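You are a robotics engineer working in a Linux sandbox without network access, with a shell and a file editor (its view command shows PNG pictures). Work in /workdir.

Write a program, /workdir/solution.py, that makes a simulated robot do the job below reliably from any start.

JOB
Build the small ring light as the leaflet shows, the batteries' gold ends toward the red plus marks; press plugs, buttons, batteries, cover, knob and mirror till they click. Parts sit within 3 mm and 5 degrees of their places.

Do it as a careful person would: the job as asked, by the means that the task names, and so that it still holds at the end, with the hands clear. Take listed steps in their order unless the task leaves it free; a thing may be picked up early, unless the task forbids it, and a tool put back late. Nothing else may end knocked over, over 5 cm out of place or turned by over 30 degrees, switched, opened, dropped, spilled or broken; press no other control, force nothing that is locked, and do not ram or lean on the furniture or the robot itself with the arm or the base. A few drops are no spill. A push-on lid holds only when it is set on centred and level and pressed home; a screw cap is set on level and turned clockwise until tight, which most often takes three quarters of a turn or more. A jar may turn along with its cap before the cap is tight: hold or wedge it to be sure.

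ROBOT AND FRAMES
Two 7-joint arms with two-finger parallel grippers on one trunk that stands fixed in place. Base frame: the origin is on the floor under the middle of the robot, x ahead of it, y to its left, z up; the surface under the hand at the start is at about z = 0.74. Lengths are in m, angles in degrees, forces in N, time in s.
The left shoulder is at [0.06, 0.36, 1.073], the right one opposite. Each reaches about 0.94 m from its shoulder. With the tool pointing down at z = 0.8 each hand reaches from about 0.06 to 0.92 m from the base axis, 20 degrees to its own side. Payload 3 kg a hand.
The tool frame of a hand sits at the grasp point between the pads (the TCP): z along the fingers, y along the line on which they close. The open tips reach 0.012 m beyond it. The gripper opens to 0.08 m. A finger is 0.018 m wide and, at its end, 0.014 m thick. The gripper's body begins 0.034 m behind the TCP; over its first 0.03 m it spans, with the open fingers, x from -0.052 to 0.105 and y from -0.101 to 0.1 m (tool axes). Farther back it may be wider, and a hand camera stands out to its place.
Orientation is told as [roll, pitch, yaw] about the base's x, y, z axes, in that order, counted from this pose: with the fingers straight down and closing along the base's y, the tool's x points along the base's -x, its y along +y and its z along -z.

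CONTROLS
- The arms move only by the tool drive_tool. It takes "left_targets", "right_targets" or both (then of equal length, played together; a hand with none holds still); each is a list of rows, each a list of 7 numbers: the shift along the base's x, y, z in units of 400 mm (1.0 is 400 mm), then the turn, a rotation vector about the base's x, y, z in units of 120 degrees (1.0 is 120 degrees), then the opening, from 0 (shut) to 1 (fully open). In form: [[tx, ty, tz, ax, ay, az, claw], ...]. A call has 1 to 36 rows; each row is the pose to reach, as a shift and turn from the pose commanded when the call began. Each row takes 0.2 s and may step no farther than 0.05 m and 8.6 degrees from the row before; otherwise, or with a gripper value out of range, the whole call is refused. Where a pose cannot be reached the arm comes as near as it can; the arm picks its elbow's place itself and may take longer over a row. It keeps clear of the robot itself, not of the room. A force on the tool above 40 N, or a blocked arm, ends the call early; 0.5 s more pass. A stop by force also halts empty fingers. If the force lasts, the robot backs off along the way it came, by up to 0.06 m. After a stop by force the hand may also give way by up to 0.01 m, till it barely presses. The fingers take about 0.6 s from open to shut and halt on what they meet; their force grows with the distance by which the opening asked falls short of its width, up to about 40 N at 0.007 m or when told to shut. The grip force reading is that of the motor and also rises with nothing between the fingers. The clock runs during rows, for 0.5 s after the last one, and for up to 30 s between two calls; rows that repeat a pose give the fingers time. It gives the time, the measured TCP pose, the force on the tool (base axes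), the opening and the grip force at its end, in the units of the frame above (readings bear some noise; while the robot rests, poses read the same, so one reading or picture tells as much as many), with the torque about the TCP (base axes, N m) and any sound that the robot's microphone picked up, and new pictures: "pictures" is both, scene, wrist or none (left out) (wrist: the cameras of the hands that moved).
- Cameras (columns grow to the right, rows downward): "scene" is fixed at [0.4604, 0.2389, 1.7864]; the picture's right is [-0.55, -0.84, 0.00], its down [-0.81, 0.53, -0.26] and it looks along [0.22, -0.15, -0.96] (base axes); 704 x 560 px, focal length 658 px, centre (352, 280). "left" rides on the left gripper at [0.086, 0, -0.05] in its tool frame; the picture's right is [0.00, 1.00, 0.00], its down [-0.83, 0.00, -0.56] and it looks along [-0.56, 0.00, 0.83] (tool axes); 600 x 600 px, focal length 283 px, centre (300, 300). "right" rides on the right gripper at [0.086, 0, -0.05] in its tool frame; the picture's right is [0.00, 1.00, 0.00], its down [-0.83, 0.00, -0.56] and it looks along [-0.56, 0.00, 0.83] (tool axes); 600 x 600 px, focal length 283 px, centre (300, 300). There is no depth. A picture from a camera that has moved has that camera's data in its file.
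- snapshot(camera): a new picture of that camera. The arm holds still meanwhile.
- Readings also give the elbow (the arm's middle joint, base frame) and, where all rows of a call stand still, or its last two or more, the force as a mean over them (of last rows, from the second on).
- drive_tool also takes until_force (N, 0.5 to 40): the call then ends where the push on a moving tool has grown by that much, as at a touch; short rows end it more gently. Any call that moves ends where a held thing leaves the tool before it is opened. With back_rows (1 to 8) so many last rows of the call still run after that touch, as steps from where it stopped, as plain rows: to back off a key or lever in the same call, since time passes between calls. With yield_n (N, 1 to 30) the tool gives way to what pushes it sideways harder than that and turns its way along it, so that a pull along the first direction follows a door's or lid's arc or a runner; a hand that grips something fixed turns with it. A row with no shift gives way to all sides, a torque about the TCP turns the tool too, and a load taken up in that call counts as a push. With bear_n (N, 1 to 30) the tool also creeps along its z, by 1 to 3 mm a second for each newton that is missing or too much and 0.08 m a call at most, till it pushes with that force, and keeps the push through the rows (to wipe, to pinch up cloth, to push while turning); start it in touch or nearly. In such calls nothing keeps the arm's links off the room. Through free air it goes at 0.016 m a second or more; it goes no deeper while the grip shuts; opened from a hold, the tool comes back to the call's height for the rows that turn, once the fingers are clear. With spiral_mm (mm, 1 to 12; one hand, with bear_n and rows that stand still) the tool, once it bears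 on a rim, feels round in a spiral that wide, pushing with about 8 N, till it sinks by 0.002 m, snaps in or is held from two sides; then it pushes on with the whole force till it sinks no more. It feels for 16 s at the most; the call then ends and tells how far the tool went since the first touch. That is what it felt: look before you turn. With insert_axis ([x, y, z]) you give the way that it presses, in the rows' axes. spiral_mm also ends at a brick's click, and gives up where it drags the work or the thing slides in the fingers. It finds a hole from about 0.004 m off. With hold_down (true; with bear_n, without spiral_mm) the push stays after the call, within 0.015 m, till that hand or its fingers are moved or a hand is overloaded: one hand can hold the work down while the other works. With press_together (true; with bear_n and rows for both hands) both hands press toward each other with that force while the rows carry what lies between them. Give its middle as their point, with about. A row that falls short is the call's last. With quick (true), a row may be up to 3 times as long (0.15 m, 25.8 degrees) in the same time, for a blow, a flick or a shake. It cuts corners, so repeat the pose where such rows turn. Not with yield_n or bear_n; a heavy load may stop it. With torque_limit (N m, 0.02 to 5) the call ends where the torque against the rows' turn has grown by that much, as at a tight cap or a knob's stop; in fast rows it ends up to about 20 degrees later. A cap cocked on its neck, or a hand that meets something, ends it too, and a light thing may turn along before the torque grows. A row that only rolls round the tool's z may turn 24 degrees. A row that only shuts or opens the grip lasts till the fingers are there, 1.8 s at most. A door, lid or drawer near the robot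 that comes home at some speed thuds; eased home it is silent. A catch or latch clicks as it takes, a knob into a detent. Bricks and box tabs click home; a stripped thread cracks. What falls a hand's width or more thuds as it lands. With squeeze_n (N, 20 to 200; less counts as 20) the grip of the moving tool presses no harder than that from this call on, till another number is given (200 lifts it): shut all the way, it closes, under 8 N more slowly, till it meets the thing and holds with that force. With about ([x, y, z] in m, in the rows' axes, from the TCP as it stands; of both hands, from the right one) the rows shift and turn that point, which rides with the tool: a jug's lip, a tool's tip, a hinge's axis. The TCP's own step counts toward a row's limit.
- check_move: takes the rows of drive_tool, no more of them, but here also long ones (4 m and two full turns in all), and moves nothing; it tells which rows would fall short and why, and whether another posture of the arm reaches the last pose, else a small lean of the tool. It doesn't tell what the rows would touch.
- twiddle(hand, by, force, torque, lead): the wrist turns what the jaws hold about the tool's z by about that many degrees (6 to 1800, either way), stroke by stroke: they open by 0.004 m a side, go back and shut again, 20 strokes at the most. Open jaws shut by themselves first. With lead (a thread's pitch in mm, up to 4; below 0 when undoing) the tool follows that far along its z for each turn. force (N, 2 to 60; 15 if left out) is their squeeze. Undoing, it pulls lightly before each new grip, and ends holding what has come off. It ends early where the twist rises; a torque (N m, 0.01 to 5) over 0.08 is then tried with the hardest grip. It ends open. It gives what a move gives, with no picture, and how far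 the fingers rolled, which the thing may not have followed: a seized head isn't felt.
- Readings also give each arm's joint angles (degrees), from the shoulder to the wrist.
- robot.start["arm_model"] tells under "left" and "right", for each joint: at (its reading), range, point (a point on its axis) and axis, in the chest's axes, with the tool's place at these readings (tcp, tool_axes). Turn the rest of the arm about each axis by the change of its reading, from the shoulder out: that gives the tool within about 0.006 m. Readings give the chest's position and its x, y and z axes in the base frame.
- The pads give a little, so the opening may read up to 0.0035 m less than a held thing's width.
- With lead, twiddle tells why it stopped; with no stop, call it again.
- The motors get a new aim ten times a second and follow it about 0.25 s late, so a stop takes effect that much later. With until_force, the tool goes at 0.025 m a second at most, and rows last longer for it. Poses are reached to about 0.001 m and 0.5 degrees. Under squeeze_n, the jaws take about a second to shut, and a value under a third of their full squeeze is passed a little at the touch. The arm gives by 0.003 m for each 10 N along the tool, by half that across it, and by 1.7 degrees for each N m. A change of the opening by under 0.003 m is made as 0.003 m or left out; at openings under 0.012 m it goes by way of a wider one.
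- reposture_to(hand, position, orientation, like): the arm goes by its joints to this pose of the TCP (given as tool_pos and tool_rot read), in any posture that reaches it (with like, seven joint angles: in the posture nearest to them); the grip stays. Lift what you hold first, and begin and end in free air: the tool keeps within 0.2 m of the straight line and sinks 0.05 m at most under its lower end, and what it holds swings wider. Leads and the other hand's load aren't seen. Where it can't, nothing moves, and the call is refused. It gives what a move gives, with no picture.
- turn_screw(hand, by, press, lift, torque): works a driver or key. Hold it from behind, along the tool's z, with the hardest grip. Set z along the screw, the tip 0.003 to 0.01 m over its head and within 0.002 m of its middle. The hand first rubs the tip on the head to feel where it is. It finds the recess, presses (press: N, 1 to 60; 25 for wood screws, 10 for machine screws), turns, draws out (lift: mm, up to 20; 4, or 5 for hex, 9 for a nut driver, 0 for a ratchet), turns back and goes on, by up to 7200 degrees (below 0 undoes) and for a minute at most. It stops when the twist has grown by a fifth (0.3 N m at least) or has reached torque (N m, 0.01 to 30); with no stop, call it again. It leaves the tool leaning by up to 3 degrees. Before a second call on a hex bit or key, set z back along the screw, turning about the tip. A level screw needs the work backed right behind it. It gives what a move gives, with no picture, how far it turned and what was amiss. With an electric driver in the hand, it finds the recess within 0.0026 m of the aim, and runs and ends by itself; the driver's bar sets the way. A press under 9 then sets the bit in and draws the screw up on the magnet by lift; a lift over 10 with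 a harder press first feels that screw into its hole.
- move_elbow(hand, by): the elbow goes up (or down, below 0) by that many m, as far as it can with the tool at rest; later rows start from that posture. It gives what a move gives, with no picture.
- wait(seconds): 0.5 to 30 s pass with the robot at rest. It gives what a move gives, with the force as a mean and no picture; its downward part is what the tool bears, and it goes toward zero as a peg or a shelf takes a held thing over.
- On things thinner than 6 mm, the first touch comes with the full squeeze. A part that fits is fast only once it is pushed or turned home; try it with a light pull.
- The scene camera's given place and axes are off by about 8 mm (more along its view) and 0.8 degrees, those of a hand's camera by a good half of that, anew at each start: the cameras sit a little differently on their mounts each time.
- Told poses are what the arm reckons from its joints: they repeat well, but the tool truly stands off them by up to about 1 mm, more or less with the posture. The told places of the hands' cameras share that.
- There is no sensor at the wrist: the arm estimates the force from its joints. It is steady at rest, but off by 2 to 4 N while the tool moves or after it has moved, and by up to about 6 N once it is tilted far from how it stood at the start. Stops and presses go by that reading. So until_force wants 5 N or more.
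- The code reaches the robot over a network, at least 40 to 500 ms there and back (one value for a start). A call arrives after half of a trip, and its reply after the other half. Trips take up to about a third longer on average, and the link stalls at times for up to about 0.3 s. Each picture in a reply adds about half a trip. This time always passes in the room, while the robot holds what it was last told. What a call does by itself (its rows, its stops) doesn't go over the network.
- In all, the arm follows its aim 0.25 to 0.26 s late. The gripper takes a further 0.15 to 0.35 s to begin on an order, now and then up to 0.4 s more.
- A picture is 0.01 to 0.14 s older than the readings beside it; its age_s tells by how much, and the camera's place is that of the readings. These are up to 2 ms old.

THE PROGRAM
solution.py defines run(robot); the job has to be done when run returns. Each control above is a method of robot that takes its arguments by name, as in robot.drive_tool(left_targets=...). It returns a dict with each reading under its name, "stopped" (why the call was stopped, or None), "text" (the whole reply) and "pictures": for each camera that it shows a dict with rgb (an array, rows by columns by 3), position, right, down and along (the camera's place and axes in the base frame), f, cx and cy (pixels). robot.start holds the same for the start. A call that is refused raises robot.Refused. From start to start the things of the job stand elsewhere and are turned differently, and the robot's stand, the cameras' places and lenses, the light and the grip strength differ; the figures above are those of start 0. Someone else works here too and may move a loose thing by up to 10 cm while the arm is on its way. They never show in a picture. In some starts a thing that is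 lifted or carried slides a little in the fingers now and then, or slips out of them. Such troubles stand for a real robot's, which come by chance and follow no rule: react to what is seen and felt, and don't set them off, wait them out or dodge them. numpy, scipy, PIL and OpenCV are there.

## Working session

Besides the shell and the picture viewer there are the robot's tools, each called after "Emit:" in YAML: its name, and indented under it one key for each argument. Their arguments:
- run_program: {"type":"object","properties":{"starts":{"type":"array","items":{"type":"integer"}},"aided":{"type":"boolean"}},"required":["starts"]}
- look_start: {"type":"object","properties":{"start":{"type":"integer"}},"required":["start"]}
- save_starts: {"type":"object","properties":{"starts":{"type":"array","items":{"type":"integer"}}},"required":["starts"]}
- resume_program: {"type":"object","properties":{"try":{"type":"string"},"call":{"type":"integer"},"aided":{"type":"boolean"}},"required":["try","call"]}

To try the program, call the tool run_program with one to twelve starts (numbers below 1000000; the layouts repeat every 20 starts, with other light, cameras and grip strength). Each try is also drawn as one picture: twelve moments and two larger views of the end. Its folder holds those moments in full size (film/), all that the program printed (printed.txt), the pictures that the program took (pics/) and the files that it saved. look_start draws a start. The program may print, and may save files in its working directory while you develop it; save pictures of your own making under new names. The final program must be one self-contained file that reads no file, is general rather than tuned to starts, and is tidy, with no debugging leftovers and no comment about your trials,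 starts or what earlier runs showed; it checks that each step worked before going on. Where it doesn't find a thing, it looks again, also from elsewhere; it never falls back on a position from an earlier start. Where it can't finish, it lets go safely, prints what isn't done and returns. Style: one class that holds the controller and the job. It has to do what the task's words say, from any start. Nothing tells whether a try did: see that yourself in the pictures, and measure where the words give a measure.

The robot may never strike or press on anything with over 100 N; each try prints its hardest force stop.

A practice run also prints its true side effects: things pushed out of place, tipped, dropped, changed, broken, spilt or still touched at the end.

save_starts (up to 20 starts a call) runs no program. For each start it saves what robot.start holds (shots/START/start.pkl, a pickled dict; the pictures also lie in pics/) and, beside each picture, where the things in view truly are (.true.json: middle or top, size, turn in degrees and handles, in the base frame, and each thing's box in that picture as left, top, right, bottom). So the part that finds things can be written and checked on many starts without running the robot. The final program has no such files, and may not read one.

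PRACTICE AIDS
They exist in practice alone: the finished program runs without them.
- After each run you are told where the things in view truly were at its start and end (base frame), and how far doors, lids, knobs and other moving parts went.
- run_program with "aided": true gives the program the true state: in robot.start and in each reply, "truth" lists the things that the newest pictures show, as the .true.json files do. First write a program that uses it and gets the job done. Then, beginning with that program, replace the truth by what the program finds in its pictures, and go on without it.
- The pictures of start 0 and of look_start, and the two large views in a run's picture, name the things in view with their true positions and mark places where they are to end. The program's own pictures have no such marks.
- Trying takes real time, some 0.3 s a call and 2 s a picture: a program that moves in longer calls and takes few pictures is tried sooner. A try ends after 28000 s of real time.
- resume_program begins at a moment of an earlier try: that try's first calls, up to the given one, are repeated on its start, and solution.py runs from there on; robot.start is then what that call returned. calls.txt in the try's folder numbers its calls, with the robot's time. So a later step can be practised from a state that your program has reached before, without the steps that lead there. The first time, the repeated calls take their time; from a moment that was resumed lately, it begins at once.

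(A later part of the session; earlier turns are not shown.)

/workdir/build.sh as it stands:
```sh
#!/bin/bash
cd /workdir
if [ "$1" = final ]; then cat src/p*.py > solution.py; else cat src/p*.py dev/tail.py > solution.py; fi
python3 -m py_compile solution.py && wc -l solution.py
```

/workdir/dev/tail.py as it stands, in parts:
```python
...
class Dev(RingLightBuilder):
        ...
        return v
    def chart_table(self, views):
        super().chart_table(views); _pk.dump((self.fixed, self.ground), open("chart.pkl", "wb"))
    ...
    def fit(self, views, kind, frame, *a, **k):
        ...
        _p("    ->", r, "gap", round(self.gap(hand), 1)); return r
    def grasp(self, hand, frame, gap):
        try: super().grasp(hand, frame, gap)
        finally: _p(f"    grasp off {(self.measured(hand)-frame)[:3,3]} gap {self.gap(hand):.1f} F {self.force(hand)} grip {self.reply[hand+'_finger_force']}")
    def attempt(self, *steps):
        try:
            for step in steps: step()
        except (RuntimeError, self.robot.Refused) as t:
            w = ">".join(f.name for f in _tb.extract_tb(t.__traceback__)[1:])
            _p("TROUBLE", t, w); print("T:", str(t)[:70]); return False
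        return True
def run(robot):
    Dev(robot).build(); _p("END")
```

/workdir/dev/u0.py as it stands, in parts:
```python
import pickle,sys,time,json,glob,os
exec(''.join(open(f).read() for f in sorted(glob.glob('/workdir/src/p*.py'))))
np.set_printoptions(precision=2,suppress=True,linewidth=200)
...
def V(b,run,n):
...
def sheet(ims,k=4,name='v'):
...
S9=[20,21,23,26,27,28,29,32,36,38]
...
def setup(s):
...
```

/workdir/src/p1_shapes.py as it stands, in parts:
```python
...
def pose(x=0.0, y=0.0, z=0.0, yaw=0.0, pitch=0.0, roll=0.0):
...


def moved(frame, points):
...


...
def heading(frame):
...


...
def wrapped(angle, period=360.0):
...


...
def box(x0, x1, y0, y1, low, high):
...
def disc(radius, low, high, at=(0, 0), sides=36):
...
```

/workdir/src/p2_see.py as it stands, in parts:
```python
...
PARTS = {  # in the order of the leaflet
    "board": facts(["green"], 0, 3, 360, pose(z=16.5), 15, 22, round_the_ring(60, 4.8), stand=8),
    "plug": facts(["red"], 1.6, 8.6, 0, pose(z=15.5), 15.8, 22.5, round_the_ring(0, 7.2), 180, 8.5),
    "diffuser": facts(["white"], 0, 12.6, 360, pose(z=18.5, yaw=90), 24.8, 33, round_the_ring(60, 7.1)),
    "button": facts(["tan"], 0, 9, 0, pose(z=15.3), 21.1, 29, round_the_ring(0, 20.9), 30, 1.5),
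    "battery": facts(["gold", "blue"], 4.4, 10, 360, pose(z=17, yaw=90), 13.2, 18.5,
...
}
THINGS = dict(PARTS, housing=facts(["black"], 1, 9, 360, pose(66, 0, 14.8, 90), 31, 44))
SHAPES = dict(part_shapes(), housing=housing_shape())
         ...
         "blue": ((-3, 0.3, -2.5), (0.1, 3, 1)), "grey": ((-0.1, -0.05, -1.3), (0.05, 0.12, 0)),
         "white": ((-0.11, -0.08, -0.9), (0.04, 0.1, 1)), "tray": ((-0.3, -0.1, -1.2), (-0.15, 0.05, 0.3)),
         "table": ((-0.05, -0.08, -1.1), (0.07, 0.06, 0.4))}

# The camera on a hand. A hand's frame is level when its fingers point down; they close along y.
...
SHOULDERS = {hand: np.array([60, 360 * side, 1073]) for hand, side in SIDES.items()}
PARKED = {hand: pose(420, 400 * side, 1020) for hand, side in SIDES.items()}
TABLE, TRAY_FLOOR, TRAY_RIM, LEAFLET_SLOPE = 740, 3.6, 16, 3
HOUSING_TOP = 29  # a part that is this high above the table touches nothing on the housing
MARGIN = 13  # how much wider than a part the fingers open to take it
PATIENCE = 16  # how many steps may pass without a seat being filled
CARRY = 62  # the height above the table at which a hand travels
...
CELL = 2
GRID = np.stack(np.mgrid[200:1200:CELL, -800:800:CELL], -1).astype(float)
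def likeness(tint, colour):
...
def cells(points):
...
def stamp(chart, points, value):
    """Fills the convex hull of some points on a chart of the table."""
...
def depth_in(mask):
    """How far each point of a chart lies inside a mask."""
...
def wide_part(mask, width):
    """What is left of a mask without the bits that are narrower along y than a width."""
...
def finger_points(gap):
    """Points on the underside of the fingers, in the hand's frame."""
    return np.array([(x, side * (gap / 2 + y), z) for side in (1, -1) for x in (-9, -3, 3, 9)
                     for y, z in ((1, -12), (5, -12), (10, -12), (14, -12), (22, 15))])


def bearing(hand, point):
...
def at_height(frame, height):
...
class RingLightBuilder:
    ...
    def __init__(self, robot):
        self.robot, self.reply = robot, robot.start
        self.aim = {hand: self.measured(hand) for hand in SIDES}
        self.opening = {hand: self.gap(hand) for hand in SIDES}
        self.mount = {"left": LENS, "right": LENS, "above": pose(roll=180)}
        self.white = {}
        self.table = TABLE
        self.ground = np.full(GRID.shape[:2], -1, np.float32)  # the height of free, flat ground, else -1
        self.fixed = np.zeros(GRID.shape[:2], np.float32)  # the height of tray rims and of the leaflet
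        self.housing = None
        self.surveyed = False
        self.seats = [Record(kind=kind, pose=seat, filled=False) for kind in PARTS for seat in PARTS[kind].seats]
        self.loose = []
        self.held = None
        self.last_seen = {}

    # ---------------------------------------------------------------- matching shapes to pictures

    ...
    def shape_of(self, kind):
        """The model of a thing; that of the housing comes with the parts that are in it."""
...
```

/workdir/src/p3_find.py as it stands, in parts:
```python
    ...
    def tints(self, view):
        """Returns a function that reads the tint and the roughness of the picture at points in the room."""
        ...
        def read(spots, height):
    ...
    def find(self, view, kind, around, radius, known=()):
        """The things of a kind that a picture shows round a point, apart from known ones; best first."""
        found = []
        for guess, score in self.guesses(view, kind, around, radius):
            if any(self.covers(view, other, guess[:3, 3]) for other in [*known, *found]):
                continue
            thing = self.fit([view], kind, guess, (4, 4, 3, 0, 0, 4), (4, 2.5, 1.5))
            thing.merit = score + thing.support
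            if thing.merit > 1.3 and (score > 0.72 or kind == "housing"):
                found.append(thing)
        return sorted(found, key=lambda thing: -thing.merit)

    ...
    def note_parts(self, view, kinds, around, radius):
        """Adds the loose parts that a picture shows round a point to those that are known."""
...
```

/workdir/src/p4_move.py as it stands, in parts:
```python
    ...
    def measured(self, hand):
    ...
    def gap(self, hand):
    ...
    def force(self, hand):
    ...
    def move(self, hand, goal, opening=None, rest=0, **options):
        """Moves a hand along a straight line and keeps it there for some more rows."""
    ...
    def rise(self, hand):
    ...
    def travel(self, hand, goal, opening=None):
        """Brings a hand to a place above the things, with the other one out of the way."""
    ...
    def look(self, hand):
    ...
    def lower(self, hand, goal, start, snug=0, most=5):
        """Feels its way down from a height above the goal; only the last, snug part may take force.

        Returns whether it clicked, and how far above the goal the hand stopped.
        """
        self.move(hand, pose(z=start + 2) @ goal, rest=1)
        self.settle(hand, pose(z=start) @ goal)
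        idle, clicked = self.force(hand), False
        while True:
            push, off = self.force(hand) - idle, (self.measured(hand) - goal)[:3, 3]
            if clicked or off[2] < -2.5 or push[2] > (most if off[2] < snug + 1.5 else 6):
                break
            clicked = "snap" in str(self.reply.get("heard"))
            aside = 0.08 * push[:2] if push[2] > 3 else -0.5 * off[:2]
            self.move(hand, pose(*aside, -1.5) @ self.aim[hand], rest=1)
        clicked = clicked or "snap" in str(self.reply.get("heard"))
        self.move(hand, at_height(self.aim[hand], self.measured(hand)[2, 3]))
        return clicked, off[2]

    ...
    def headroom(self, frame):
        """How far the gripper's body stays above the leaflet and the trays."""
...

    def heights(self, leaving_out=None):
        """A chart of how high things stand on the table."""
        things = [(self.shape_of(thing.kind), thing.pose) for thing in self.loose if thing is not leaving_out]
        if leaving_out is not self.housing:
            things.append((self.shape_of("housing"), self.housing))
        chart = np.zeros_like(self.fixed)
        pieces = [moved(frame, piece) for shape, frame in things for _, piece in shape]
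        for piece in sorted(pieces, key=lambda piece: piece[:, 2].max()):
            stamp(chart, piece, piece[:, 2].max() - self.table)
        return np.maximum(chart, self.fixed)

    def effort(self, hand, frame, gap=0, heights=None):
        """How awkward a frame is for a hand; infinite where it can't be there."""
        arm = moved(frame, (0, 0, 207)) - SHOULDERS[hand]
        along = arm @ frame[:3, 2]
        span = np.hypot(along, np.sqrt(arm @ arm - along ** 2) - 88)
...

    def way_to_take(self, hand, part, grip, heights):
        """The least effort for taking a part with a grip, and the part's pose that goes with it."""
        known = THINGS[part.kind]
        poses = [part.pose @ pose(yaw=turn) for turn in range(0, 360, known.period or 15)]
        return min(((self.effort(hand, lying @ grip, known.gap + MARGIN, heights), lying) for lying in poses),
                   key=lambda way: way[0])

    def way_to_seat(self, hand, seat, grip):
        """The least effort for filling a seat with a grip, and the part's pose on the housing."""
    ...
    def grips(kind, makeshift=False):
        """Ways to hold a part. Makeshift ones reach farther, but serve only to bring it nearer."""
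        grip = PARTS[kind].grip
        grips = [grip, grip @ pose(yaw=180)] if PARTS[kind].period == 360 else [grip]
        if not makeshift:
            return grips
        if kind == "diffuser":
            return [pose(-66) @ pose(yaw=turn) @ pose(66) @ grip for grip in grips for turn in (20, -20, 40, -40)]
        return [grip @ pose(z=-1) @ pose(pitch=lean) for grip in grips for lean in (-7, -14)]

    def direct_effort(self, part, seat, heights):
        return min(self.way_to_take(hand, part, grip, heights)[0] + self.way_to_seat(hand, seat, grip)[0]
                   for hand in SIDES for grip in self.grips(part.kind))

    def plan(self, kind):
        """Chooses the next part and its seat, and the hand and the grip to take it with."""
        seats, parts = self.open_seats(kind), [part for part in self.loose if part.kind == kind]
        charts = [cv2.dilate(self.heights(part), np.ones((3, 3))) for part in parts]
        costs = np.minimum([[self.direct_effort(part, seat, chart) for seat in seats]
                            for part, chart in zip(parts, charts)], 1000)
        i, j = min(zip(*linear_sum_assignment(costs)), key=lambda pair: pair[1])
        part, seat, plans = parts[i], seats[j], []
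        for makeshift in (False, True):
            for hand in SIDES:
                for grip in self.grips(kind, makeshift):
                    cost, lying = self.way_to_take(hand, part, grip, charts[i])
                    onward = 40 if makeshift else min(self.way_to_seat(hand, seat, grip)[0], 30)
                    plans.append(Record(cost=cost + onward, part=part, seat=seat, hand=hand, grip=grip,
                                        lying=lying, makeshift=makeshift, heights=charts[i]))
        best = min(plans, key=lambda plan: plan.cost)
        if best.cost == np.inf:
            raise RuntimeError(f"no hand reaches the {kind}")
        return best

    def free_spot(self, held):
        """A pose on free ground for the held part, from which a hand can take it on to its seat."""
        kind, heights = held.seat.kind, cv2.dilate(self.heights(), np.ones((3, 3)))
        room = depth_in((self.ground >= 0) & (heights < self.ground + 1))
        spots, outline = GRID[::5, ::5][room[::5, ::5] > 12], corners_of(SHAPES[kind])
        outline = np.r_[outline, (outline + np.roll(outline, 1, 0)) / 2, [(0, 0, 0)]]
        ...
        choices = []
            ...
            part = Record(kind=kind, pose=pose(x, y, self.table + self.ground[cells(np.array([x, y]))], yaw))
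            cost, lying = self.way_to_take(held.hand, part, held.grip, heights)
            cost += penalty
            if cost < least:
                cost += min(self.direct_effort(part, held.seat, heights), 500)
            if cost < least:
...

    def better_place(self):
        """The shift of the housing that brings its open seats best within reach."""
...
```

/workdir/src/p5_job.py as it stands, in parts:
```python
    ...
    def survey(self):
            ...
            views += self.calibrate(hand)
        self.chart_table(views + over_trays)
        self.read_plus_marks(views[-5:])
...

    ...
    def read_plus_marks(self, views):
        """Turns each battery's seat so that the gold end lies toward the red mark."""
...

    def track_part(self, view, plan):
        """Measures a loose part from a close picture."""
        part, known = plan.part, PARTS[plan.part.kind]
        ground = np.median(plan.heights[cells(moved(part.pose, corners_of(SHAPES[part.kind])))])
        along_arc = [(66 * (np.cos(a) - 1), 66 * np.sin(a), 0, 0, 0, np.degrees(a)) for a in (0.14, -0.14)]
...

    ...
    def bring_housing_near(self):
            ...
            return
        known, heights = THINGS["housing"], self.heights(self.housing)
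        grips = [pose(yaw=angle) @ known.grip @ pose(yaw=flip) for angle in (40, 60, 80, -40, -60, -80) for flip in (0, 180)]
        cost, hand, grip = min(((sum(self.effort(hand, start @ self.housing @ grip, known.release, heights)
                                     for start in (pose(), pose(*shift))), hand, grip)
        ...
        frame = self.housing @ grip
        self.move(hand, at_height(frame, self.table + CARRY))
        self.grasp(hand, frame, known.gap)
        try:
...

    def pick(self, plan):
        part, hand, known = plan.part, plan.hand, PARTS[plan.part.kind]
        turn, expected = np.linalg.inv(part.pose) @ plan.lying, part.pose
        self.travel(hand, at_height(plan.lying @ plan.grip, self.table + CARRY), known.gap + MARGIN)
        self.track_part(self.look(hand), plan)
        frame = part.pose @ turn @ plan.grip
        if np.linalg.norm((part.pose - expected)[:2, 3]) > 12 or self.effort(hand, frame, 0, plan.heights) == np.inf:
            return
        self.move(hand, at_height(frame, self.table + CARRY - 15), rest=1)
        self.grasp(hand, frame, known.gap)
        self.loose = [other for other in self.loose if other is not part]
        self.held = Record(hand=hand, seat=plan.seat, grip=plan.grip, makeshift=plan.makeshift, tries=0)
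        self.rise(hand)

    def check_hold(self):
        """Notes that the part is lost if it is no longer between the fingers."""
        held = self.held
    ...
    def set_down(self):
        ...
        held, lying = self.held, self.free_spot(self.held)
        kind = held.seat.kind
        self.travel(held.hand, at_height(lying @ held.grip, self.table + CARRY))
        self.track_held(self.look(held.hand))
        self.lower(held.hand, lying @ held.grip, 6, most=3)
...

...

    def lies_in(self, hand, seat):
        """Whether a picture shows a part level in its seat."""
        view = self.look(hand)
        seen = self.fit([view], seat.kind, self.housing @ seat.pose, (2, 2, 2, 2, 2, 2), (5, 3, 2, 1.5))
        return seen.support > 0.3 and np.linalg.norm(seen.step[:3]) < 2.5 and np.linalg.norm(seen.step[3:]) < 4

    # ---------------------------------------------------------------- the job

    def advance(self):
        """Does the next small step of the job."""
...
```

View /workdir/tmp/v.png

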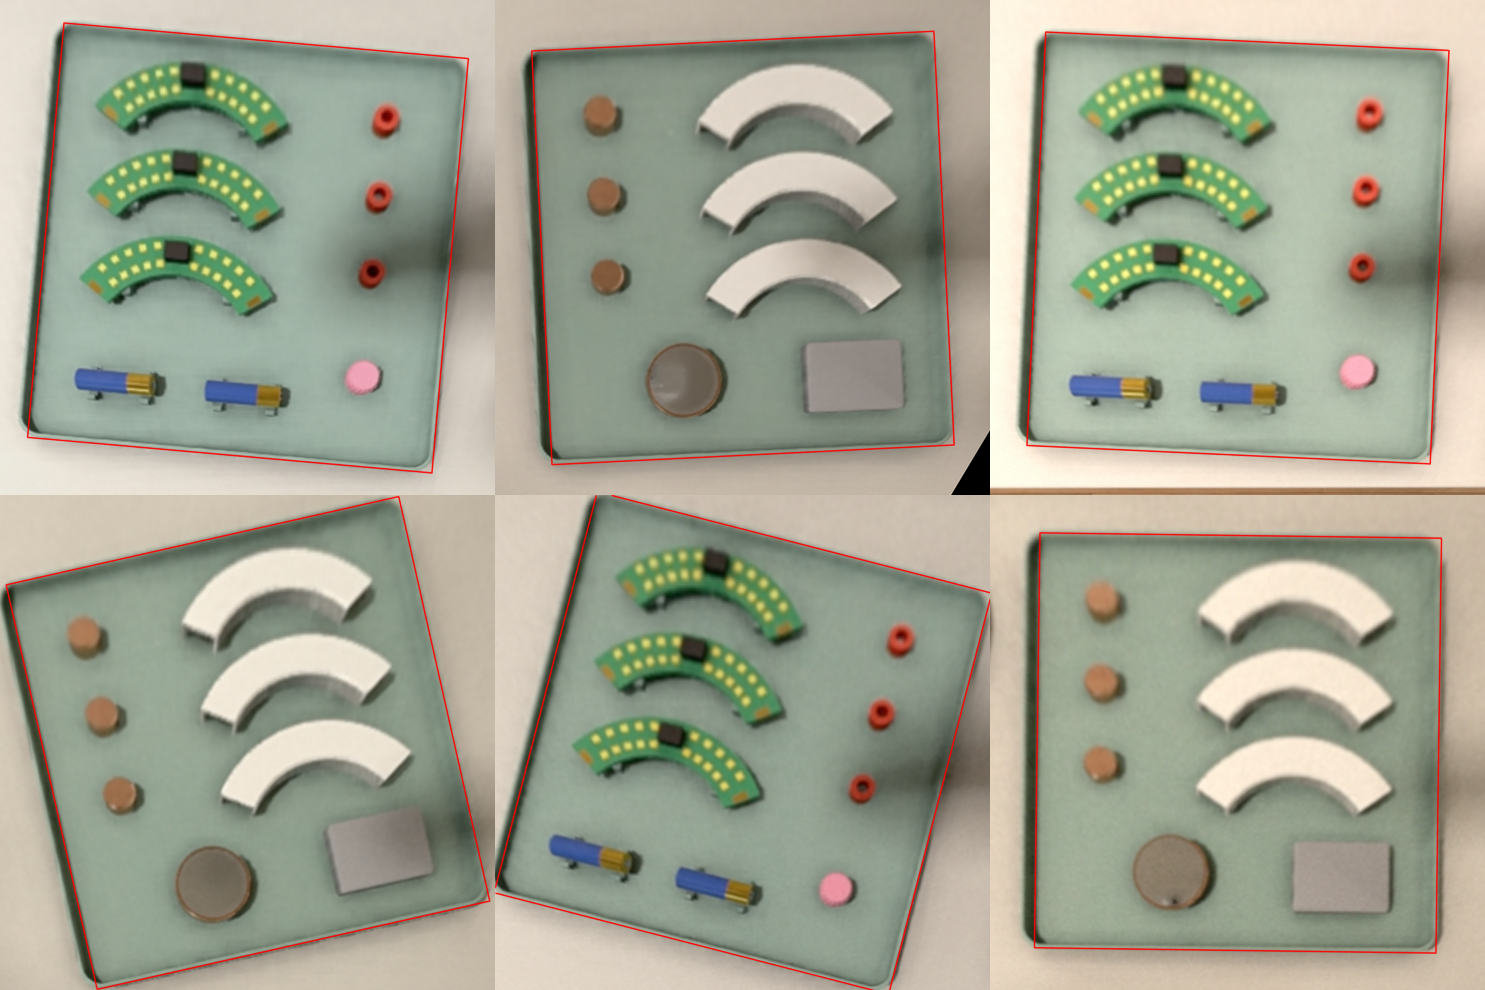

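```bash
cd /workdir; cat > dev/ed.py <<'E'
import glob
def sub(old,new,count=1):
    hits=[p for p in sorted(glob.glob('/workdir/src/p*.py')) if old in open(p).read()]
    assert len(hits)==1,(len(hits),old[:80])
    s=open(hits[0]).read(); assert s.count(old)==count,(s.count(old),old[:80]); open(hits[0],'w').write(s.replace(old,new))
def meth(name,new):
    import re
    for p in sorted(glob.glob('/workdir/src/p*.py')):
        s=open(p).read()
        m=re.search(r'(    @staticmethod\n)?    def %s\(.*?(?=\n    def |\n    @|\n    # ---|\n\ndef |\Z)'%name,s,re.S)
        if m: open(p,'w').write(s[:m.start()]+new.strip('\n')+'\n'+s[m.end():] if new else s[:m.start()]+s[m.end()+1:]); return
    raise KeyError(name)
E
cd dev; python3 - <<'E'
from ed import *
sub('pose(66, 0, 14.8, 90), 31, 44)','pose(66, 0, 14.8, 90), 34.3, 44)')
sub('''"tray": ((-0.3, -0.1, -1.2), (-0.15, 0.05, 0.3)),
''','''"tray": ((-0.3, -0.1, -1.2), (-0.15, 0.05, 0.3)),
         "rim": ((-1, -0.5, -3), (-0.13, 0.05, 0.3)),
''')
sub('pose(420, 400 * side, 1020) for','pose(400, 400 * side, 1020, -30 * side) for')
sub('TABLE, TRAY_FLOOR, TRAY_RIM, LEAFLET_SLOPE = 740, 3.6, 16, 3','TABLE, TRAY_FLOOR, TRAY_RIM, LEAFLET_SLOPE = 740, 3.6, 14, 3')
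sub('MARGIN = 13 ','MARGIN = 9 ')
sub('''    return np.array([(x, side * (gap / 2 + y), z) for side in (1, -1) for x in (-9, -3, 3, 9)
                     for y, z in ((1, -12), (5, -12), (10, -12), (14, -12), (22, 15))])
''','''    return np.array([(x, side * (gap / 2 + y), -12) for side in (1, -1) for x in (-9, -3, 3, 9)
                     for y in (0, 3, 6, 9, 11.5, 14)])
''')
sub('''        self.last_seen = {}
''','''        self.last_seen = {}
        self.failed_grasps = []
''')
meth('chart_table','''
    def find_trays(self, views):
        """The trays' outlines as rectangles, each from the first of the pictures that shows all of it."""
        trays = []
        for view in views:
            green = depth_in(likeness(self.tints(view)(GRID, self.table + TRAY_RIM), "rim") > 0.5) > 3
            count, labels = cv2.connectedComponents(green.astype(np.uint8))
            for label in np.nonzero(np.bincount(labels.ravel(), green.ravel(), count) > 5000)[0]:
                middle, size, turn = cv2.minAreaRect(GRID[labels == label].astype(np.float32))
                new = all(np.linalg.norm(np.subtract(middle, other[0])) > 150 for other in trays)
                if new and min(size) > 230 and np.linalg.norm(middle - self.housing[:2, 3]) < 500:
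                    trays.append((middle, np.add(size, 4), turn))
        return trays

    def chart_table(self, views):
        """Charts the free table top, the trays, and the leaflet that leans behind them."""
        def rectangle(tray, extra):
            return cv2.boxPoints((tray[0], tray[1] + 2 * extra, tray[2]))

        trays = self.find_trays(views)
        plain, green = np.zeros((2, *GRID.shape[:2]), np.uint8)
        for view in views:
            tint = self.tints(view)(GRID, self.table)
            plain |= depth_in((likeness(tint, "table") > 0.5) & (tint[..., 3] < 0.05)) > 2
            green |= likeness(tint, "tray") > 0.5
        for tray in trays:
            stamp(plain, rectangle(tray, 30), 1)
        stamp(plain, moved(self.housing, np.r_[disc(104, 0, 0), box(-197, 0, -60, 60, 0, 0)]), 1)
        _, labels = cv2.connectedComponents((depth_in(plain) > 10).astype(np.uint8))
        top = depth_in(labels != labels[cells(self.housing[:3, 3])]) <= 10
        beyond = GRID[..., 0] > moved(self.housing, (-46, 0, 0))[0]
        behind = wide_part(~wide_part(~np.maximum.accumulate(beyond & ~top), 30), 80)
        self.fixed = np.cumsum(behind, 0, np.float32) * CELL * LEAFLET_SLOPE
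        self.ground = np.where(wide_part(top, 300) & ~behind, 0, -1).astype(np.float32)
        for tray in trays:
            stamp(self.fixed, rectangle(tray, 0), TRAY_RIM)
            stamp(self.fixed, rectangle(tray, -4), TRAY_FLOOR)
            stamp(self.ground, rectangle(tray, 0), -1)
        self.ground[(self.fixed == np.float32(TRAY_FLOOR)) & (green > 0)] = TRAY_FLOOR
''')
sub('self.chart_table(views + over_trays)','self.chart_table(over_trays + views)')
sub('''            thing = self.fit([view], kind, guess, (4, 4, 3, 0, 0, 4), (4, 2.5, 1.5))
''','''            thing = self.fit([view], kind, guess, (4, 4, 3 if kind == "housing" else 0.7, 0, 0, 4), (4, 2.5, 1.5))
''')
meth('heights','''
    def heights(self, leaving_out=None):
        """A chart of how high things stand on the table, without the thing at a given pose."""
        things = [thing for thing in [*self.loose, Record(kind="housing", pose=self.housing)]
                  if thing.pose is not leaving_out]
        pieces = [moved(thing.pose, piece) for thing in things for _, piece in self.shape_of(thing.kind)]
        chart = np.zeros_like(self.fixed)
        for piece in sorted(pieces, key=lambda piece: piece[:, 2].max()):
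            stamp(chart, piece, piece[:, 2].max() - self.table)
        return np.maximum(chart, self.fixed)

    def finger_room(self, kind, frame):
        """A chart of the distance to whatever is in the way of fingertips that take a thing at a pose."""
        return depth_in(self.heights(frame) < (frame @ THINGS[kind].grip)[2, 3] - 12.5 - self.table)
''')
meth('effort','''
    def effort(self, hand, frame, gap=0, room=None):
        """How awkward a frame is for a hand; infinite where it can't be there."""
        arm = moved(frame, (0, 0, 207)) - SHOULDERS[hand]
        along = arm @ frame[:3, 2]
        span = np.hypot(along, np.sqrt(arm @ arm - along ** 2) - 88)
        turn = wrapped(heading(frame) - bearing(hand, frame[:3, 3]) + 45 * SIDES[hand])
        if span > (706 if room is None else 710) or abs(turn) > 155 or self.headroom(frame) < 8:
            return np.inf
        cost = abs(turn - 45 * SIDES[hand]) / 90 + max(span - 690, 0) / 10 + max(-SIDES[hand] * frame[1, 3], 0) / 100
        if room is not None:
            clear = room[cells(moved(frame, finger_points(gap)))]
            cost += max(5 - clear.min(), 0) + 3 * np.sum(clear == 0)
            cost += 25 * sum(np.linalg.norm((frame - other)[:3, 3]) < 8 and abs(frame[:3, 1] @ other[:3, 1]) > 0.95
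                             for other in self.failed_grasps)
        return cost
''')
sub('def way_to_take(self, hand, part, grip, heights):','def way_to_take(self, hand, part, grip, room):')
sub('known.gap + MARGIN, heights), lying)','known.gap + MARGIN, room), lying)')
sub('(20, -20, 40, -40)','(22, -22, 45, -45)')
meth('direct_effort','''
    def direct_effort(self, part, seat, room):
        return min(self.way_to_take(hand, part, grip, room)[0] + self.way_to_seat(hand, seat, grip)[0]
                   for hand in SIDES for grip in self.grips(part.kind))
''')
sub('charts = [cv2.dilate(self.heights(part), np.ones((3, 3))) for part in parts]','rooms = [self.finger_room(kind, part.pose) for part in parts]')
sub('''self.direct_effort(part, seat, chart) for seat in seats]
                            for part, chart in zip(parts, charts)]''','''self.direct_effort(part, seat, room) for seat in seats]
                            for part, room in zip(parts, rooms)]''')
sub('grip, charts[i])','grip, rooms[i])')
sub('makeshift=makeshift, heights=charts[i]))','makeshift=makeshift))')
sub('''        kind, heights = held.seat.kind, cv2.dilate(self.heights(), np.ones((3, 3)))
        room = depth_in((self.ground >= 0) & (heights < self.ground + 1))
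''','''        kind = held.seat.kind
        room = depth_in((self.ground >= 0) & (self.heights() < self.ground + 1))
''')
sub('self.way_to_take(held.hand, part, held.grip, heights)','self.way_to_take(held.hand, part, held.grip, room)')
sub('self.direct_effort(part, held.seat, heights), 500)','self.direct_effort(part, held.seat, room), 500)')
sub('''        ground = np.median(plan.heights[cells(''','''        ground = np.median(self.heights(part.pose)[cells(''')
sub('''    def track_part(self, view, plan):
        """Measures a loose part from a close picture."""
        part, known = plan.part, PARTS[plan.part.kind]
''','''    def track_part(self, view, part):
        """Measures a loose part from a close picture."""
        known = PARTS[part.kind]
''')
meth('grasp','''
    def grasp(self, hand, frame, gap):
        """Goes down round a thing and takes hold of it."""
        self.failed_grasps.append(frame)
        self.move(hand, at_height(frame, self.table + CARRY - 15), rest=1)
        self.move(hand, frame, rest=2, until_force=12)
        if self.measured(hand)[2, 3] > frame[2, 3] + 1.5 and self.force(hand)[2] > 4:
            raise RuntimeError("a finger landed on something")
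        self.move(hand, frame, 0, rest=3)
        if abs(self.gap(hand) - gap) > 1.5:
            raise RuntimeError(f"the fingers closed to {self.gap(hand):.1f} mm instead of {gap} mm")
        self.failed_grasps.pop()
''')
sub('known, heights = THINGS["housing"], self.heights(self.housing)','known, room = THINGS["housing"], self.finger_room("housing", self.housing)')
sub('grip, known.release, heights)','grip, known.release, room)')
sub('''        self.move(hand, at_height(frame, self.table + CARRY))
        self.grasp''','''        self.grasp''')
meth('pick','''
    def pick(self, plan):
        part, hand, known = plan.part, plan.hand, PARTS[plan.part.kind]
        turn, expected = np.linalg.inv(part.pose) @ plan.lying, part.pose
        self.travel(hand, at_height(plan.lying @ plan.grip, self.table + CARRY), known.gap + MARGIN)
        self.track_part(self.look(hand), part)
        frame, room = part.pose @ turn @ plan.grip, self.finger_room(part.kind, part.pose)
        cost, x, y = min((self.effort(hand, frame @ pose(x, y), known.gap + MARGIN, room) + abs(x) + abs(y) / 4, x, y)
                         for x in (0, 2.5, -2.5) for y in (0, 2, -2))
        if cost == np.inf or np.linalg.norm((part.pose - expected)[:2, 3]) > 12:
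            return  # to plan anew
        self.grasp(hand, frame @ pose(x, y), known.gap)
        self.loose = [other for other in self.loose if other is not part]
        self.held = Record(hand=hand, seat=plan.seat, grip=plan.grip @ pose(x), makeshift=plan.makeshift, tries=0)
        self.rise(hand)
''')
meth('lies_in','''
    def lies_in(self, hand, seat):
        """Whether a picture shows a part level in its seat."""
        view = self.look(hand)
        housing = self.fit([view], "housing", self.housing, (2, 2, 0.7, 0, 0, 1), (5, 3, 2, 1.5),
                           [(SHAPES[seat.kind], self.housing @ seat.pose)])
        seen = self.fit([view], seat.kind, housing.pose @ seat.pose, (2, 2, 2, 2, 2, 2), (5, 3, 2, 1.5))
        return seen.support > 0.3 and np.linalg.norm(seen.step[:3]) < 3 and np.linalg.norm(seen.step[3:]) < 4
''')
sub('''            self.move(hand, pose(*aside, -1.5) @ self.aim[hand], rest=1)
''','''            down = 3 if push[2] < 2 and off[2] > snug + 5 else 1.5
            self.move(hand, pose(*aside, -down) @ self.aim[hand], rest=1)
''')
E
cat > u14.py <<'E'
exec(open('u0.py').read())
ims=[]
for s in S9:
    b=setup(s); b.housing=b.H['left']; t=time.time()
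    vs=[V(b,f'009_start{s}',f'{h}_{n}') for n in('s1','s0','c0','c2','c4') for h in SIDES]
    print(s,[(np.round(t[0]),t[1].round(1)) for t in b.find_trays(vs)]); b.chart_table(vs)
    for v in vs[:2]: b.note_parts(v,PARTS,moved(v.tool,(100,40*SIDES[v.hand],0)),190)
    b.read_plus_marks(vs[4:]); b.surveyed=True
    sh=b.better_place(); b.housing=pose(*sh)@b.housing; o=[]
    im=np.zeros((*GRID.shape[:2],3),np.uint8); im[b.ground==0]=(200,200,200); im[b.ground>0]=(100,200,100); im[b.fixed>4]=(0,0,120); im[b.fixed>50]=(0,0,250); im[b.heights()>b.fixed]=(255,0,0)
    n=len(b.loose)
    for k in PARTS:
        for i in range(len(PARTS[k].seats)):
            try:
                p=b.plan(k); b.loose=[q for q in b.loose if q is not p.part]; o.append(f'{k[:3]}{p.hand[0].upper()}{p.cost:.0f}')
                if p.cost>=30:
                    F=b.free_spot(Record(hand=p.hand,seat=p.seat,grip=p.grip)); q=Record(kind=k,pose=F); o[-1]+=f'>{b.direct_effort(q,p.seat,b.finger_room(k,F)):.0f}'
                    for _,pc in SHAPES[k]: stamp(im,moved(F,pc),(0,160,255))
                p.seat.filled=True
            except (RuntimeError,ValueError) as e: o.append(k[:3]+'XX')
    print('   ',n,sh,[round(heading(q.pose)) for q in b.seats if q.kind=='battery'],*o,round(time.time()-t))
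    ims.append(cv2.resize(im[::-1,::-1][100:400,50:750],None,fx=.7,fy=.7,interpolation=3))
sheet(ims,3)
E
OMP_NUM_THREADS=1 python3 u14.py
```

```text
20 [(array([688., 442.]), array([277.8, 277.4])), (array([ 673., -170.]), array([276.7, 277.4]))]
    17 [-90 -60] [0, 0] boaL1 boaL2 boaL1 pluL0 pluL1 pluL1 difR41>1 difR3 difR2 butL3 butL1 butR1 batL2 batL2 mirL2 knoL0 covR2 32
21 [(array([558., 354.]), array([277. , 276.6])), (array([ 593., -225.]), array([277.5, 277. ]))]
    17 [-30   0] [0, 0] boaL1 boaL1 boaL2 pluL1 pluL0 pluL1 difR19 difR2 difR2 butR1 butR0 butR1 batL1 batL2 mirR1 knoL0 covR1 21
23 [(array([690., 319.]), array([277.6, 277. ])), (array([ 664., -296.]), array([277.1, 276.5]))]
    17 [-60  30] [0, 0] boaL1 boaL2 boaL0 pluL0 pluL0 pluL1 difR43>1 difR2 difR1 butR30>0 butR1 butR0 batL1 batL1 mirR1 knoL1 covR0 29
26 [(array([694., 485.]), array([277. , 276.4])), (array([693., -65.]), array([278., 278.]))]
    17 [-60   0] [0, 0] boaL1 boaL2 boaL1 pluL0 pluL1 pluL1 difL3 difR31>1 difR40>1 butL0 butL0 butL40>0 batL2 batL2 mirL0 knoL0 covL2 21
27 [(array([742., 280.]), array([276.5, 276.5])), (array([ 743., -338.]), array([276.9, 277. ]))]
    17 [-50 -30] [0, 0] boaL2 boaL40>2 boaL3 pluL1 pluL31>1 pluL1 difR1 difR2 difR29 butR0 butR40>0 butR0 batL31>2 batL31>3 mirR0 knoL30>inf covR0 21
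28 [(array([534., 460.]), array([638.9, 396.9])), (array([ 530., -230.]), array([277.4, 277.1])), (array([513., 305.]), array([276.5, 285. ]))]
    17 [  0 -10] [0, 0] boaL1 boaL2 boaL1 pluL0 pluL0 pluL1 difR29 difR2 difR1 butR0 butR1 butR0 batL2 batL1 mirR0 knoL0 covR1 17
29 [(array([663., 441.]), array([276.4, 276.6])), (array([ 687., -189.]), array([277.5, 277.5]))]
    17 [-30 -30] [0, 0] boaL1 boaL2 boaL1 pluL0 pluL1 pluL1 difR31>1 difR3 difR41>2 butL1 butL3 butR1 batL2 batL2 mirL2 knoL0 covR2 38
32 [(array([513., 320.]), array([277. , 278.4])), (array([ 536., -213.]), array([276.2, 276. ]))]
    17 [0 0] [0, 0] boaL1 boaL2 boaL0 pluL0 pluL0 pluL1 difR3 difR2 difR27 butR1 butL1 butR0 batL2 batL2 mirR1 knoL0 covR1 15
36 [(array([670., 324.]), array([276.8, 277. ])), (array([ 672., -234.]), array([277. , 277.8]))]
    17 [-80   0] [0, 0] boaL1 boaL0 boaL2 pluL1 pluL1 pluL1 difR2 difR2 difR22 butR0 butR0 butR1 batL2 batL2 mirR0 knoL1 covR1 15
38 [(array([597., 450.]), array([278., 276.])), (array([564., -93.]), array([274., 276.]))]
    17 [0 0] [0, 0] boaL1 boaL2 boaL1 pluL0 pluL0 pluL1 difL2 difR41>1 difL3 butL0 butL0 butL0 batL2 batL2 mirL1 knoL0 covR2 23
```

View /workdir/tmp/v.png

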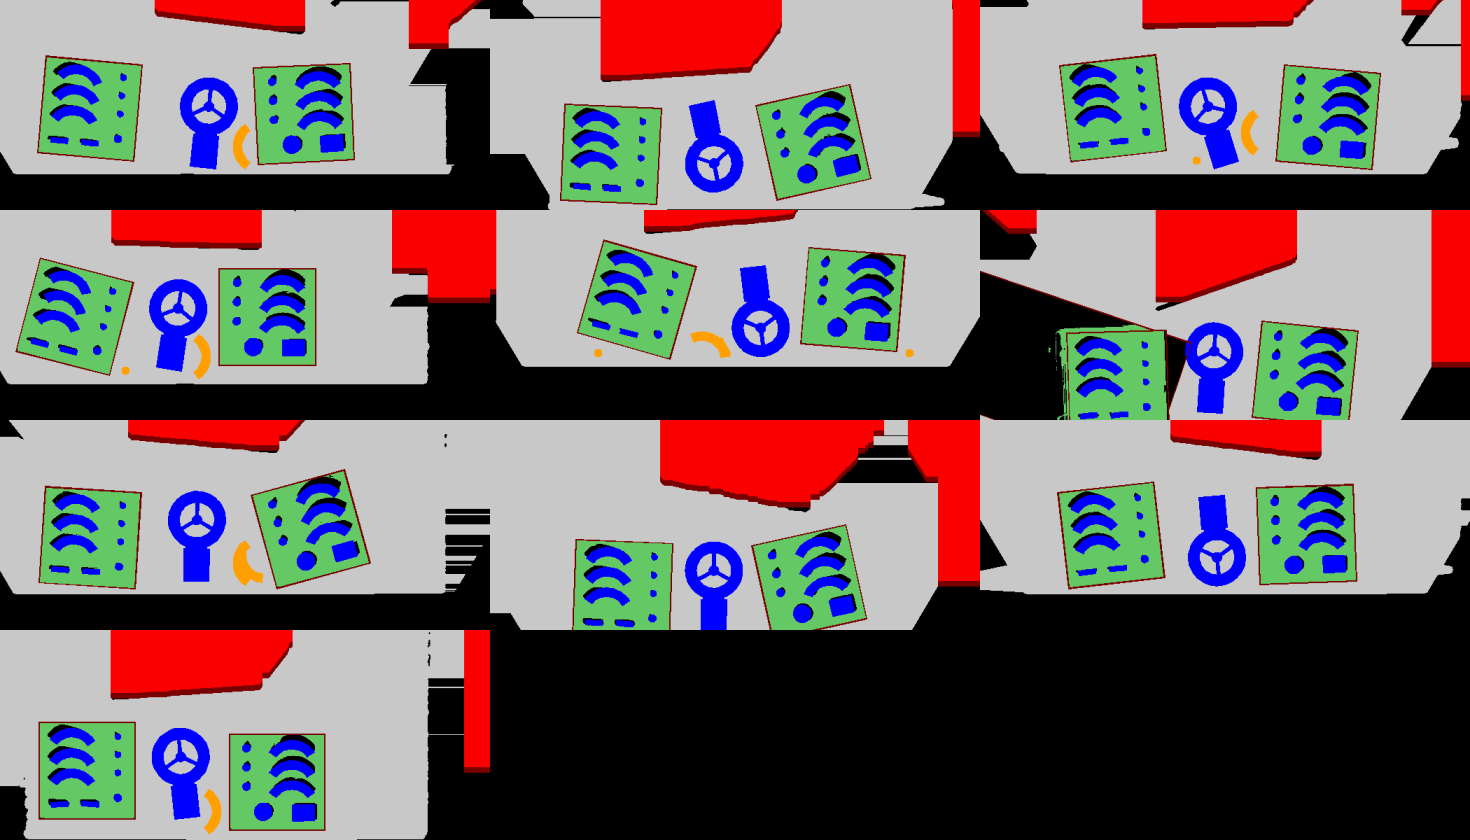

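```bash
cd /workdir/dev; python3 - <<'E'
from ed import *
sub('if new and min(size) > 230 and','if new and 250 < min(size) and max(size) < 300 and')
sub('known.gap + MARGIN, room), lying)','known.gap + 2, room), lying)')
E
cd ..; ./build.sh
```

```text
1158 solution.py
```

Emit:
run_program:
  starts: [0,7,3,6]

```text
start 0: the program ran to its end; ended at 1049 s after 657 calls; force stops 0; side effects: none; picture: runs/012_start0/film.png
truly, at the start (base frame, m): ring light housing middle [0.738, 0.167, 0.753], turned -96.0 degrees; curved lamp board middle [0.786, 0.476, 0.757], turned -95.0 degrees; curved diffuser middle [0.771, -0.206, 0.75], turned -87.0 degrees; curved lamp board middle [0.728, 0.481, 0.757], turned -95.0 degrees; curved diffuser middle [0.713, -0.209, 0.75], turned -87.0 degrees; curved lamp board middle [0.671, 0.486, 0.757], turned -95.0 degrees; curved diffuser middle [0.655, -0.212, 0.75], turned -87.0 degrees; link plug middle [0.776, 0.346, 0.748], turned -95.0 degrees; lock button middle [0.766, -0.076, 0.749], turned -87.0 degrees; link plug middle [0.724, 0.351, 0.748], turned -95.0 degrees; lock button middle [0.711, -0.079, 0.749], turned -87.0 degrees; link plug middle [0.672, 0.356, 0.748], turned -95.0 degrees; lock button middle [0.656, -0.082, 0.749], turned -87.0 degrees; blue battery middle [0.598, 0.526, 0.755], turned -95.0 degrees; blue battery middle [0.59, 0.442, 0.755], turned -95.0 degrees; battery cover middle [0.59, -0.249, 0.749], turned -87.0 degrees
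truly, at the end (base frame, m): ring light housing middle [0.634, 0.108, 0.753], turned -95.0 degrees; curved diffuser middle [0.712, 0.149, 0.754], turned -35.0 degrees; curved diffuser middle [0.627, 0.109, 0.754], turned 85.0 degrees; curved diffuser middle [0.704, 0.055, 0.754], turned -155.0 degrees; lock button middle [0.643, 0.05, 0.766], turned -77.0 degrees; lock button middle [0.746, 0.098, 0.766], turned -92.0 degrees; link plug middle [0.746, 0.098, 0.753], turned -101.0 degrees; lock button middle [0.653, 0.164, 0.766], turned -63.0 degrees; blue battery middle [0.56, 0.114, 0.757], turned -95.0 degrees; battery cover middle [0.569, 0.114, 0.764], turned -95.0 degrees; dimmer knob middle [0.525, 0.117, 0.757], turned -101.0 degrees; small round mirror middle [0.681, 0.104, 0.757], turned -77.0 degrees; left ring light part tray middle [0.689, 0.442, 0.746], turned -95.0 degrees
T: the battery does not go into its seat
T: the battery does not go into its seat
The ring light is built.

start 7: the program ran to its end; ended at 924 s after 670 calls; force stops 0; side effects: none; picture: runs/012_start7/film.png
truly, at the start (base frame, m): ring light housing middle [0.758, -0.039, 0.753], turned 97.0 degrees; curved lamp board middle [0.846, 0.295, 0.757], turned -106.0 degrees; curved diffuser middle [0.836, -0.387, 0.75], turned -95.0 degrees; curved lamp board middle [0.79, 0.311, 0.757], turned -106.0 degrees; curved diffuser middle [0.778, -0.382, 0.75], turned -95.0 degrees; curved lamp board middle [0.734, 0.327, 0.757], turned -106.0 degrees; curved diffuser middle [0.72, -0.377, 0.75], turned -95.0 degrees; link plug middle [0.811, 0.17, 0.748], turned -106.0 degrees; lock button middle [0.849, -0.257, 0.749], turned -95.0 degrees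; link plug middle [0.761, 0.184, 0.748], turned -106.0 degrees; lock button middle [0.794, -0.253, 0.749], turned -95.0 degrees; link plug middle [0.712, 0.198, 0.748], turned -106.0 degrees; lock button middle [0.739, -0.248, 0.749], turned -95.0 degrees; blue battery middle [0.67, 0.38, 0.755], turned -106.0 degrees; blue battery middle [0.647, 0.298, 0.755], turned -106.0 degrees; battery cover middle [0.651, -0.405, 0.749], turned -95.0 degrees
truly, at the end (base frame, m): ring light housing middle [0.703, -0.069, 0.753], turned 97.0 degrees; curved diffuser middle [0.624, -0.032, 0.754], turned 37.0 degrees; curved diffuser middle [0.71, -0.068, 0.754], turned -83.0 degrees; curved diffuser middle [0.636, -0.124, 0.754], turned 158.0 degrees; lock button middle [0.697, -0.127, 0.766], turned -88.0 degrees; lock button middle [0.591, -0.083, 0.766], turned -72.0 degrees; lock button middle [0.682, -0.014, 0.766], turned -72.0 degrees; blue battery middle [0.777, -0.06, 0.757], turned 97.0 degrees; blue battery middle [0.759, -0.062, 0.757], turned 97.0 degrees; battery cover middle [0.652, -0.404, 0.749], turned -95.0 degrees; dimmer knob middle [0.591, 0.39, 0.747], turned -92.0 degrees; small round mirror middle [0.657, -0.075, 0.757], turned -57.0 degrees; right ring light part tray middle [0.747, -0.336, 0.746], turned -95.0 degrees
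Not done: knob, cover.

start 3: the program ran to its end; ended at 999 s after 662 calls; force stops 0; side effects: none; picture: runs/012_start3/film.png
truly, at the start (base frame, m): ring light housing middle [0.711, 0.003, 0.753], turned -73.0 degrees; curved lamp board middle [0.78, 0.372, 0.757], turned -84.0 degrees; curved diffuser middle [0.755, -0.346, 0.75], turned -95.0 degrees; curved lamp board middle [0.722, 0.365, 0.757], turned -84.0 degrees; curved diffuser middle [0.697, -0.341, 0.75], turned -95.0 degrees; curved lamp board middle [0.665, 0.359, 0.757], turned -84.0 degrees; curved diffuser middle [0.64, -0.336, 0.75], turned -95.0 degrees; link plug middle [0.796, 0.243, 0.748], turned -84.0 degrees; lock button middle [0.768, -0.216, 0.749], turned -95.0 degrees; link plug middle [0.745, 0.237, 0.748], turned -84.0 degrees; lock button middle [0.713, -0.212, 0.749], turned -95.0 degrees; link plug middle [0.693, 0.231, 0.748], turned -84.0 degrees; lock button middle [0.659, -0.207, 0.749], turned -95.0 degrees; blue battery middle [0.585, 0.383, 0.755], turned -84.0 degrees; blue battery middle [0.595, 0.299, 0.755], turned -84.0 degrees; battery cover middle [0.57, -0.363, 0.749], turned -95.0 degrees
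truly, at the end (base frame, m): ring light housing middle [0.643, -0.048, 0.753], turned -74.0 degrees; curved diffuser middle [0.636, -0.05, 0.754], turned 106.0 degrees; curved diffuser middle [0.701, 0.016, 0.754], turned -15.0 degrees; curved diffuser middle [0.726, -0.074, 0.754], turned -135.0 degrees; lock button middle [0.64, 0.01, 0.766], turned -64.0 degrees; lock button middle [0.671, -0.1, 0.766], turned -94.0 degrees; link plug middle [0.751, -0.018, 0.753], turned -52.0 degrees; lock button middle [0.751, -0.018, 0.766], turned -93.0 degrees; blue battery middle [0.571, -0.069, 0.757], turned -74.0 degrees; battery cover middle [0.58, -0.066, 0.764], turned -74.0 degrees; dimmer knob middle [0.538, -0.078, 0.757], turned -55.0 degrees; small round mirror middle [0.688, -0.036, 0.757], turned -94.0 degrees; right ring light part tray middle [0.666, -0.296, 0.746], turned -95.0 degrees; left ring light part tray middle [0.692, 0.32, 0.746], turned -84.0 degrees
T: the diffuser does not go into its seat
T: the diffuser does not go into its seat
T: the right hand did not arrive: stopped in row 13 (right hand): the arm
T: the right hand did not arrive: stopped in row 2 (right hand): the arm 
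T: the knob was not where it had been
T: the right hand did not arrive: stopped in row 10 (right hand): the arm
The ring light is built.

start 6: the program ran to its end; ended at 646 s after 376 calls; force stops 0; side effects: none; picture: runs/012_start6/film.png
truly, at the start (base frame, m): ring light housing middle [0.732, 0.196, 0.753], turned -98.0 degrees; curved lamp board middle [0.796, 0.503, 0.757], turned -104.0 degrees; curved diffuser middle [0.787, -0.108, 0.75], turned -90.0 degrees; curved lamp board middle [0.74, 0.518, 0.757], turned -104.0 degrees; curved diffuser middle [0.729, -0.108, 0.75], turned -90.0 degrees; curved lamp board middle [0.684, 0.532, 0.757], turned -104.0 degrees; curved diffuser middle [0.671, -0.107, 0.75], turned -90.0 degrees; link plug middle [0.766, 0.377, 0.748], turned -104.0 degrees; lock button middle [0.789, 0.022, 0.749], turned -90.0 degrees; link plug middle [0.715, 0.39, 0.748], turned -104.0 degrees; lock button middle [0.734, 0.022, 0.749], turned -90.0 degrees; link plug middle [0.665, 0.403, 0.748], turned -104.0 degrees; lock button middle [0.679, 0.022, 0.749], turned -90.0 degrees; blue battery middle [0.618, 0.583, 0.755], turned -104.0 degrees; blue battery middle [0.597, 0.501, 0.755], turned -104.0 degrees; battery cover middle [0.603, -0.14, 0.749], turned -90.0 degrees
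truly, at the end (base frame, m): ring light housing middle [0.67, 0.198, 0.753], turned -97.0 degrees; curved lamp board middle [0.737, 0.143, 0.75], turned -157.0 degrees; curved diffuser middle [0.591, -0.258, 0.746], turned 180.0 degrees; curved lamp board middle [0.662, 0.198, 0.75], turned 83.0 degrees; curved diffuser middle [0.566, 0.121, 0.746], turned 150.0 degrees; curved lamp board middle [0.749, 0.236, 0.75], turned -37.0 degrees; curved diffuser middle [0.748, 0.235, 0.754], turned -37.0 degrees; link plug middle [0.782, 0.184, 0.753], turned -116.0 degrees; lock button middle [0.789, 0.022, 0.749], turned -90.0 degrees; link plug middle [0.676, 0.139, 0.753], turned -55.0 degrees; lock button middle [0.734, 0.022, 0.749], turned -90.0 degrees; link plug middle [0.69, 0.253, 0.753], turned -174.0 degrees; lock button middle [0.679, 0.022, 0.749], turned -90.0 degrees; blue battery middle [0.618, 0.583, 0.755], turned -104.0 degrees; blue battery middle [0.597, 0.501, 0.755], turned -104.0 degrees; battery cover middle [0.603, -0.14, 0.749], turned -90.0 degrees
T: the right hand did not arrive: stopped in row 8 (right hand): the arm 
Not done: diffuser, diffuser, button, button, button, battery, battery, mirror, knob, cover.
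```

```bash
cd /workdir; for s in 0 3 6 7; do echo == $s; grep -n -E "TROUBLE|SLIDE|SPOT|makeshift True" runs/012_start$s/log.txt | cut -c1-260 | head -24; done
```

```text
== 0
29:SLIDE [-90 -60]
48:SLIDE [-10   0]
113:SPOT [580.0 20.0 740.1 y90.0 s0.0] cpu 10.6
209:TROUBLE the battery does not go into its seat advance>place
227:TROUBLE the battery does not go into its seat advance>place
228:SPOT [560.0 30.0 740.1 y-120.0 s0.0] cpu 2.3
== 3
29:SLIDE [-60  30]
48:SLIDE [-10   0]
67:SLIDE [  0 -40]
97:SLIDE [  0 -40]
142:TROUBLE the diffuser does not go into its seat advance>place
160:TROUBLE the diffuser does not go into its seat advance>place
161:SPOT [580.0 70.0 740.1 y120.0 s0.0] cpu 11.4
265:TROUBLE the right hand did not arrive: stopped in row 13 (right hand): the arm was blocked; the commanded pose is now the measured one advance>pick>travel>park>sweep>move>move
267:TROUBLE the right hand did not arrive: stopped in row 2 (right hand): the arm was blocked (forearm on something outside); the commanded pose is now the measured one advance>pick>travel>park>sweep>move>move
271:TROUBLE the knob was not where it had been advance>pick>track_part
292:TROUBLE the right hand did not arrive: stopped in row 10 (right hand): the arm was blocked; the commanded pose is now the measured one <lambda>>park>sweep>move>move
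== 6
1:TROUBLE the right hand did not arrive: stopped in row 8 (right hand): the arm was blocked (forearm on something outside); the commanded pose is now the measured one advance>survey>travel>park>sweep>move>move
29:SLIDE [-50   0]
61:SLIDE [-10   0]
123:SPOT [560.0 110.0 739.7 y-120.0 s0.0] cpu 8.2
132:SPOT [590.0 -270.0 739.7 y-90.0 s0.0] cpu 8.8
141:SPOT [590.0 -270.0 739.7 y-90.0 s0.0] cpu 6.6
150:SPOT [590.0 -270.0 739.7 y-90.0 s0.0] cpu 5.6
159:SPOT [590.0 -270.0 739.7 y-90.0 s0.0] cpu 5.9
168:SPOT [590.0 -270.0 739.7 y-90.0 s0.0] cpu 8.2
177:SPOT [590.0 -270.0 739.7 y-90.0 s0.0] cpu 7.2
186:SPOT [590.0 -270.0 739.7 y-90.0 s0.0] cpu 11.6
== 7
28:SLIDE [-50 -30]
47:PLAN board left cost 40.2 at [856.5 284.7 767.3 y-23.1 s14.0] makeshift True cpu 0.1
52:SPOT [630.0 60.0 740.2 y-30.0 s0.0] cpu 4.8
96:SPOT [590.0 20.0 740.2 y-30.0 s0.0] cpu 2.3
164:PLAN button right cost 40.1 at [848.9 -257.5 758.1 y-0.0 s14.0] makeshift True cpu 0.2
168:SPOT [590.0 -500.0 740.2 y-15.0 s0.0] cpu 2.0
196:SPOT [600.0 30.0 740.2 y-60.0 s0.0] cpu 4.9
216:SPOT [600.0 30.0 740.2 y-60.0 s0.0] cpu 1.9
246:SPOT [590.0 390.0 740.2 y-0.0 s0.0] cpu 2.0
255:SPOT [590.0 390.0 740.2 y-0.0 s0.0] cpu 2.0
264:SPOT [590.0 390.0 740.2 y-0.0 s0.0] cpu 2.1
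273:SPOT [590.0 390.0 740.2 y-0.0 s0.0] cpu 2.0
282:SPOT [590.0 390.0 740.2 y-0.0 s0.0] cpu 2.1
291:SPOT [590.0 390.0 740.2 y-0.0 s0.0] cpu 1.7
300:SPOT [590.0 390.0 740.2 y-0.0 s0.0] cpu 2.3
309:SPOT [590.0 390.0 740.2 y-0.0 s0.0] cpu 1.1
```

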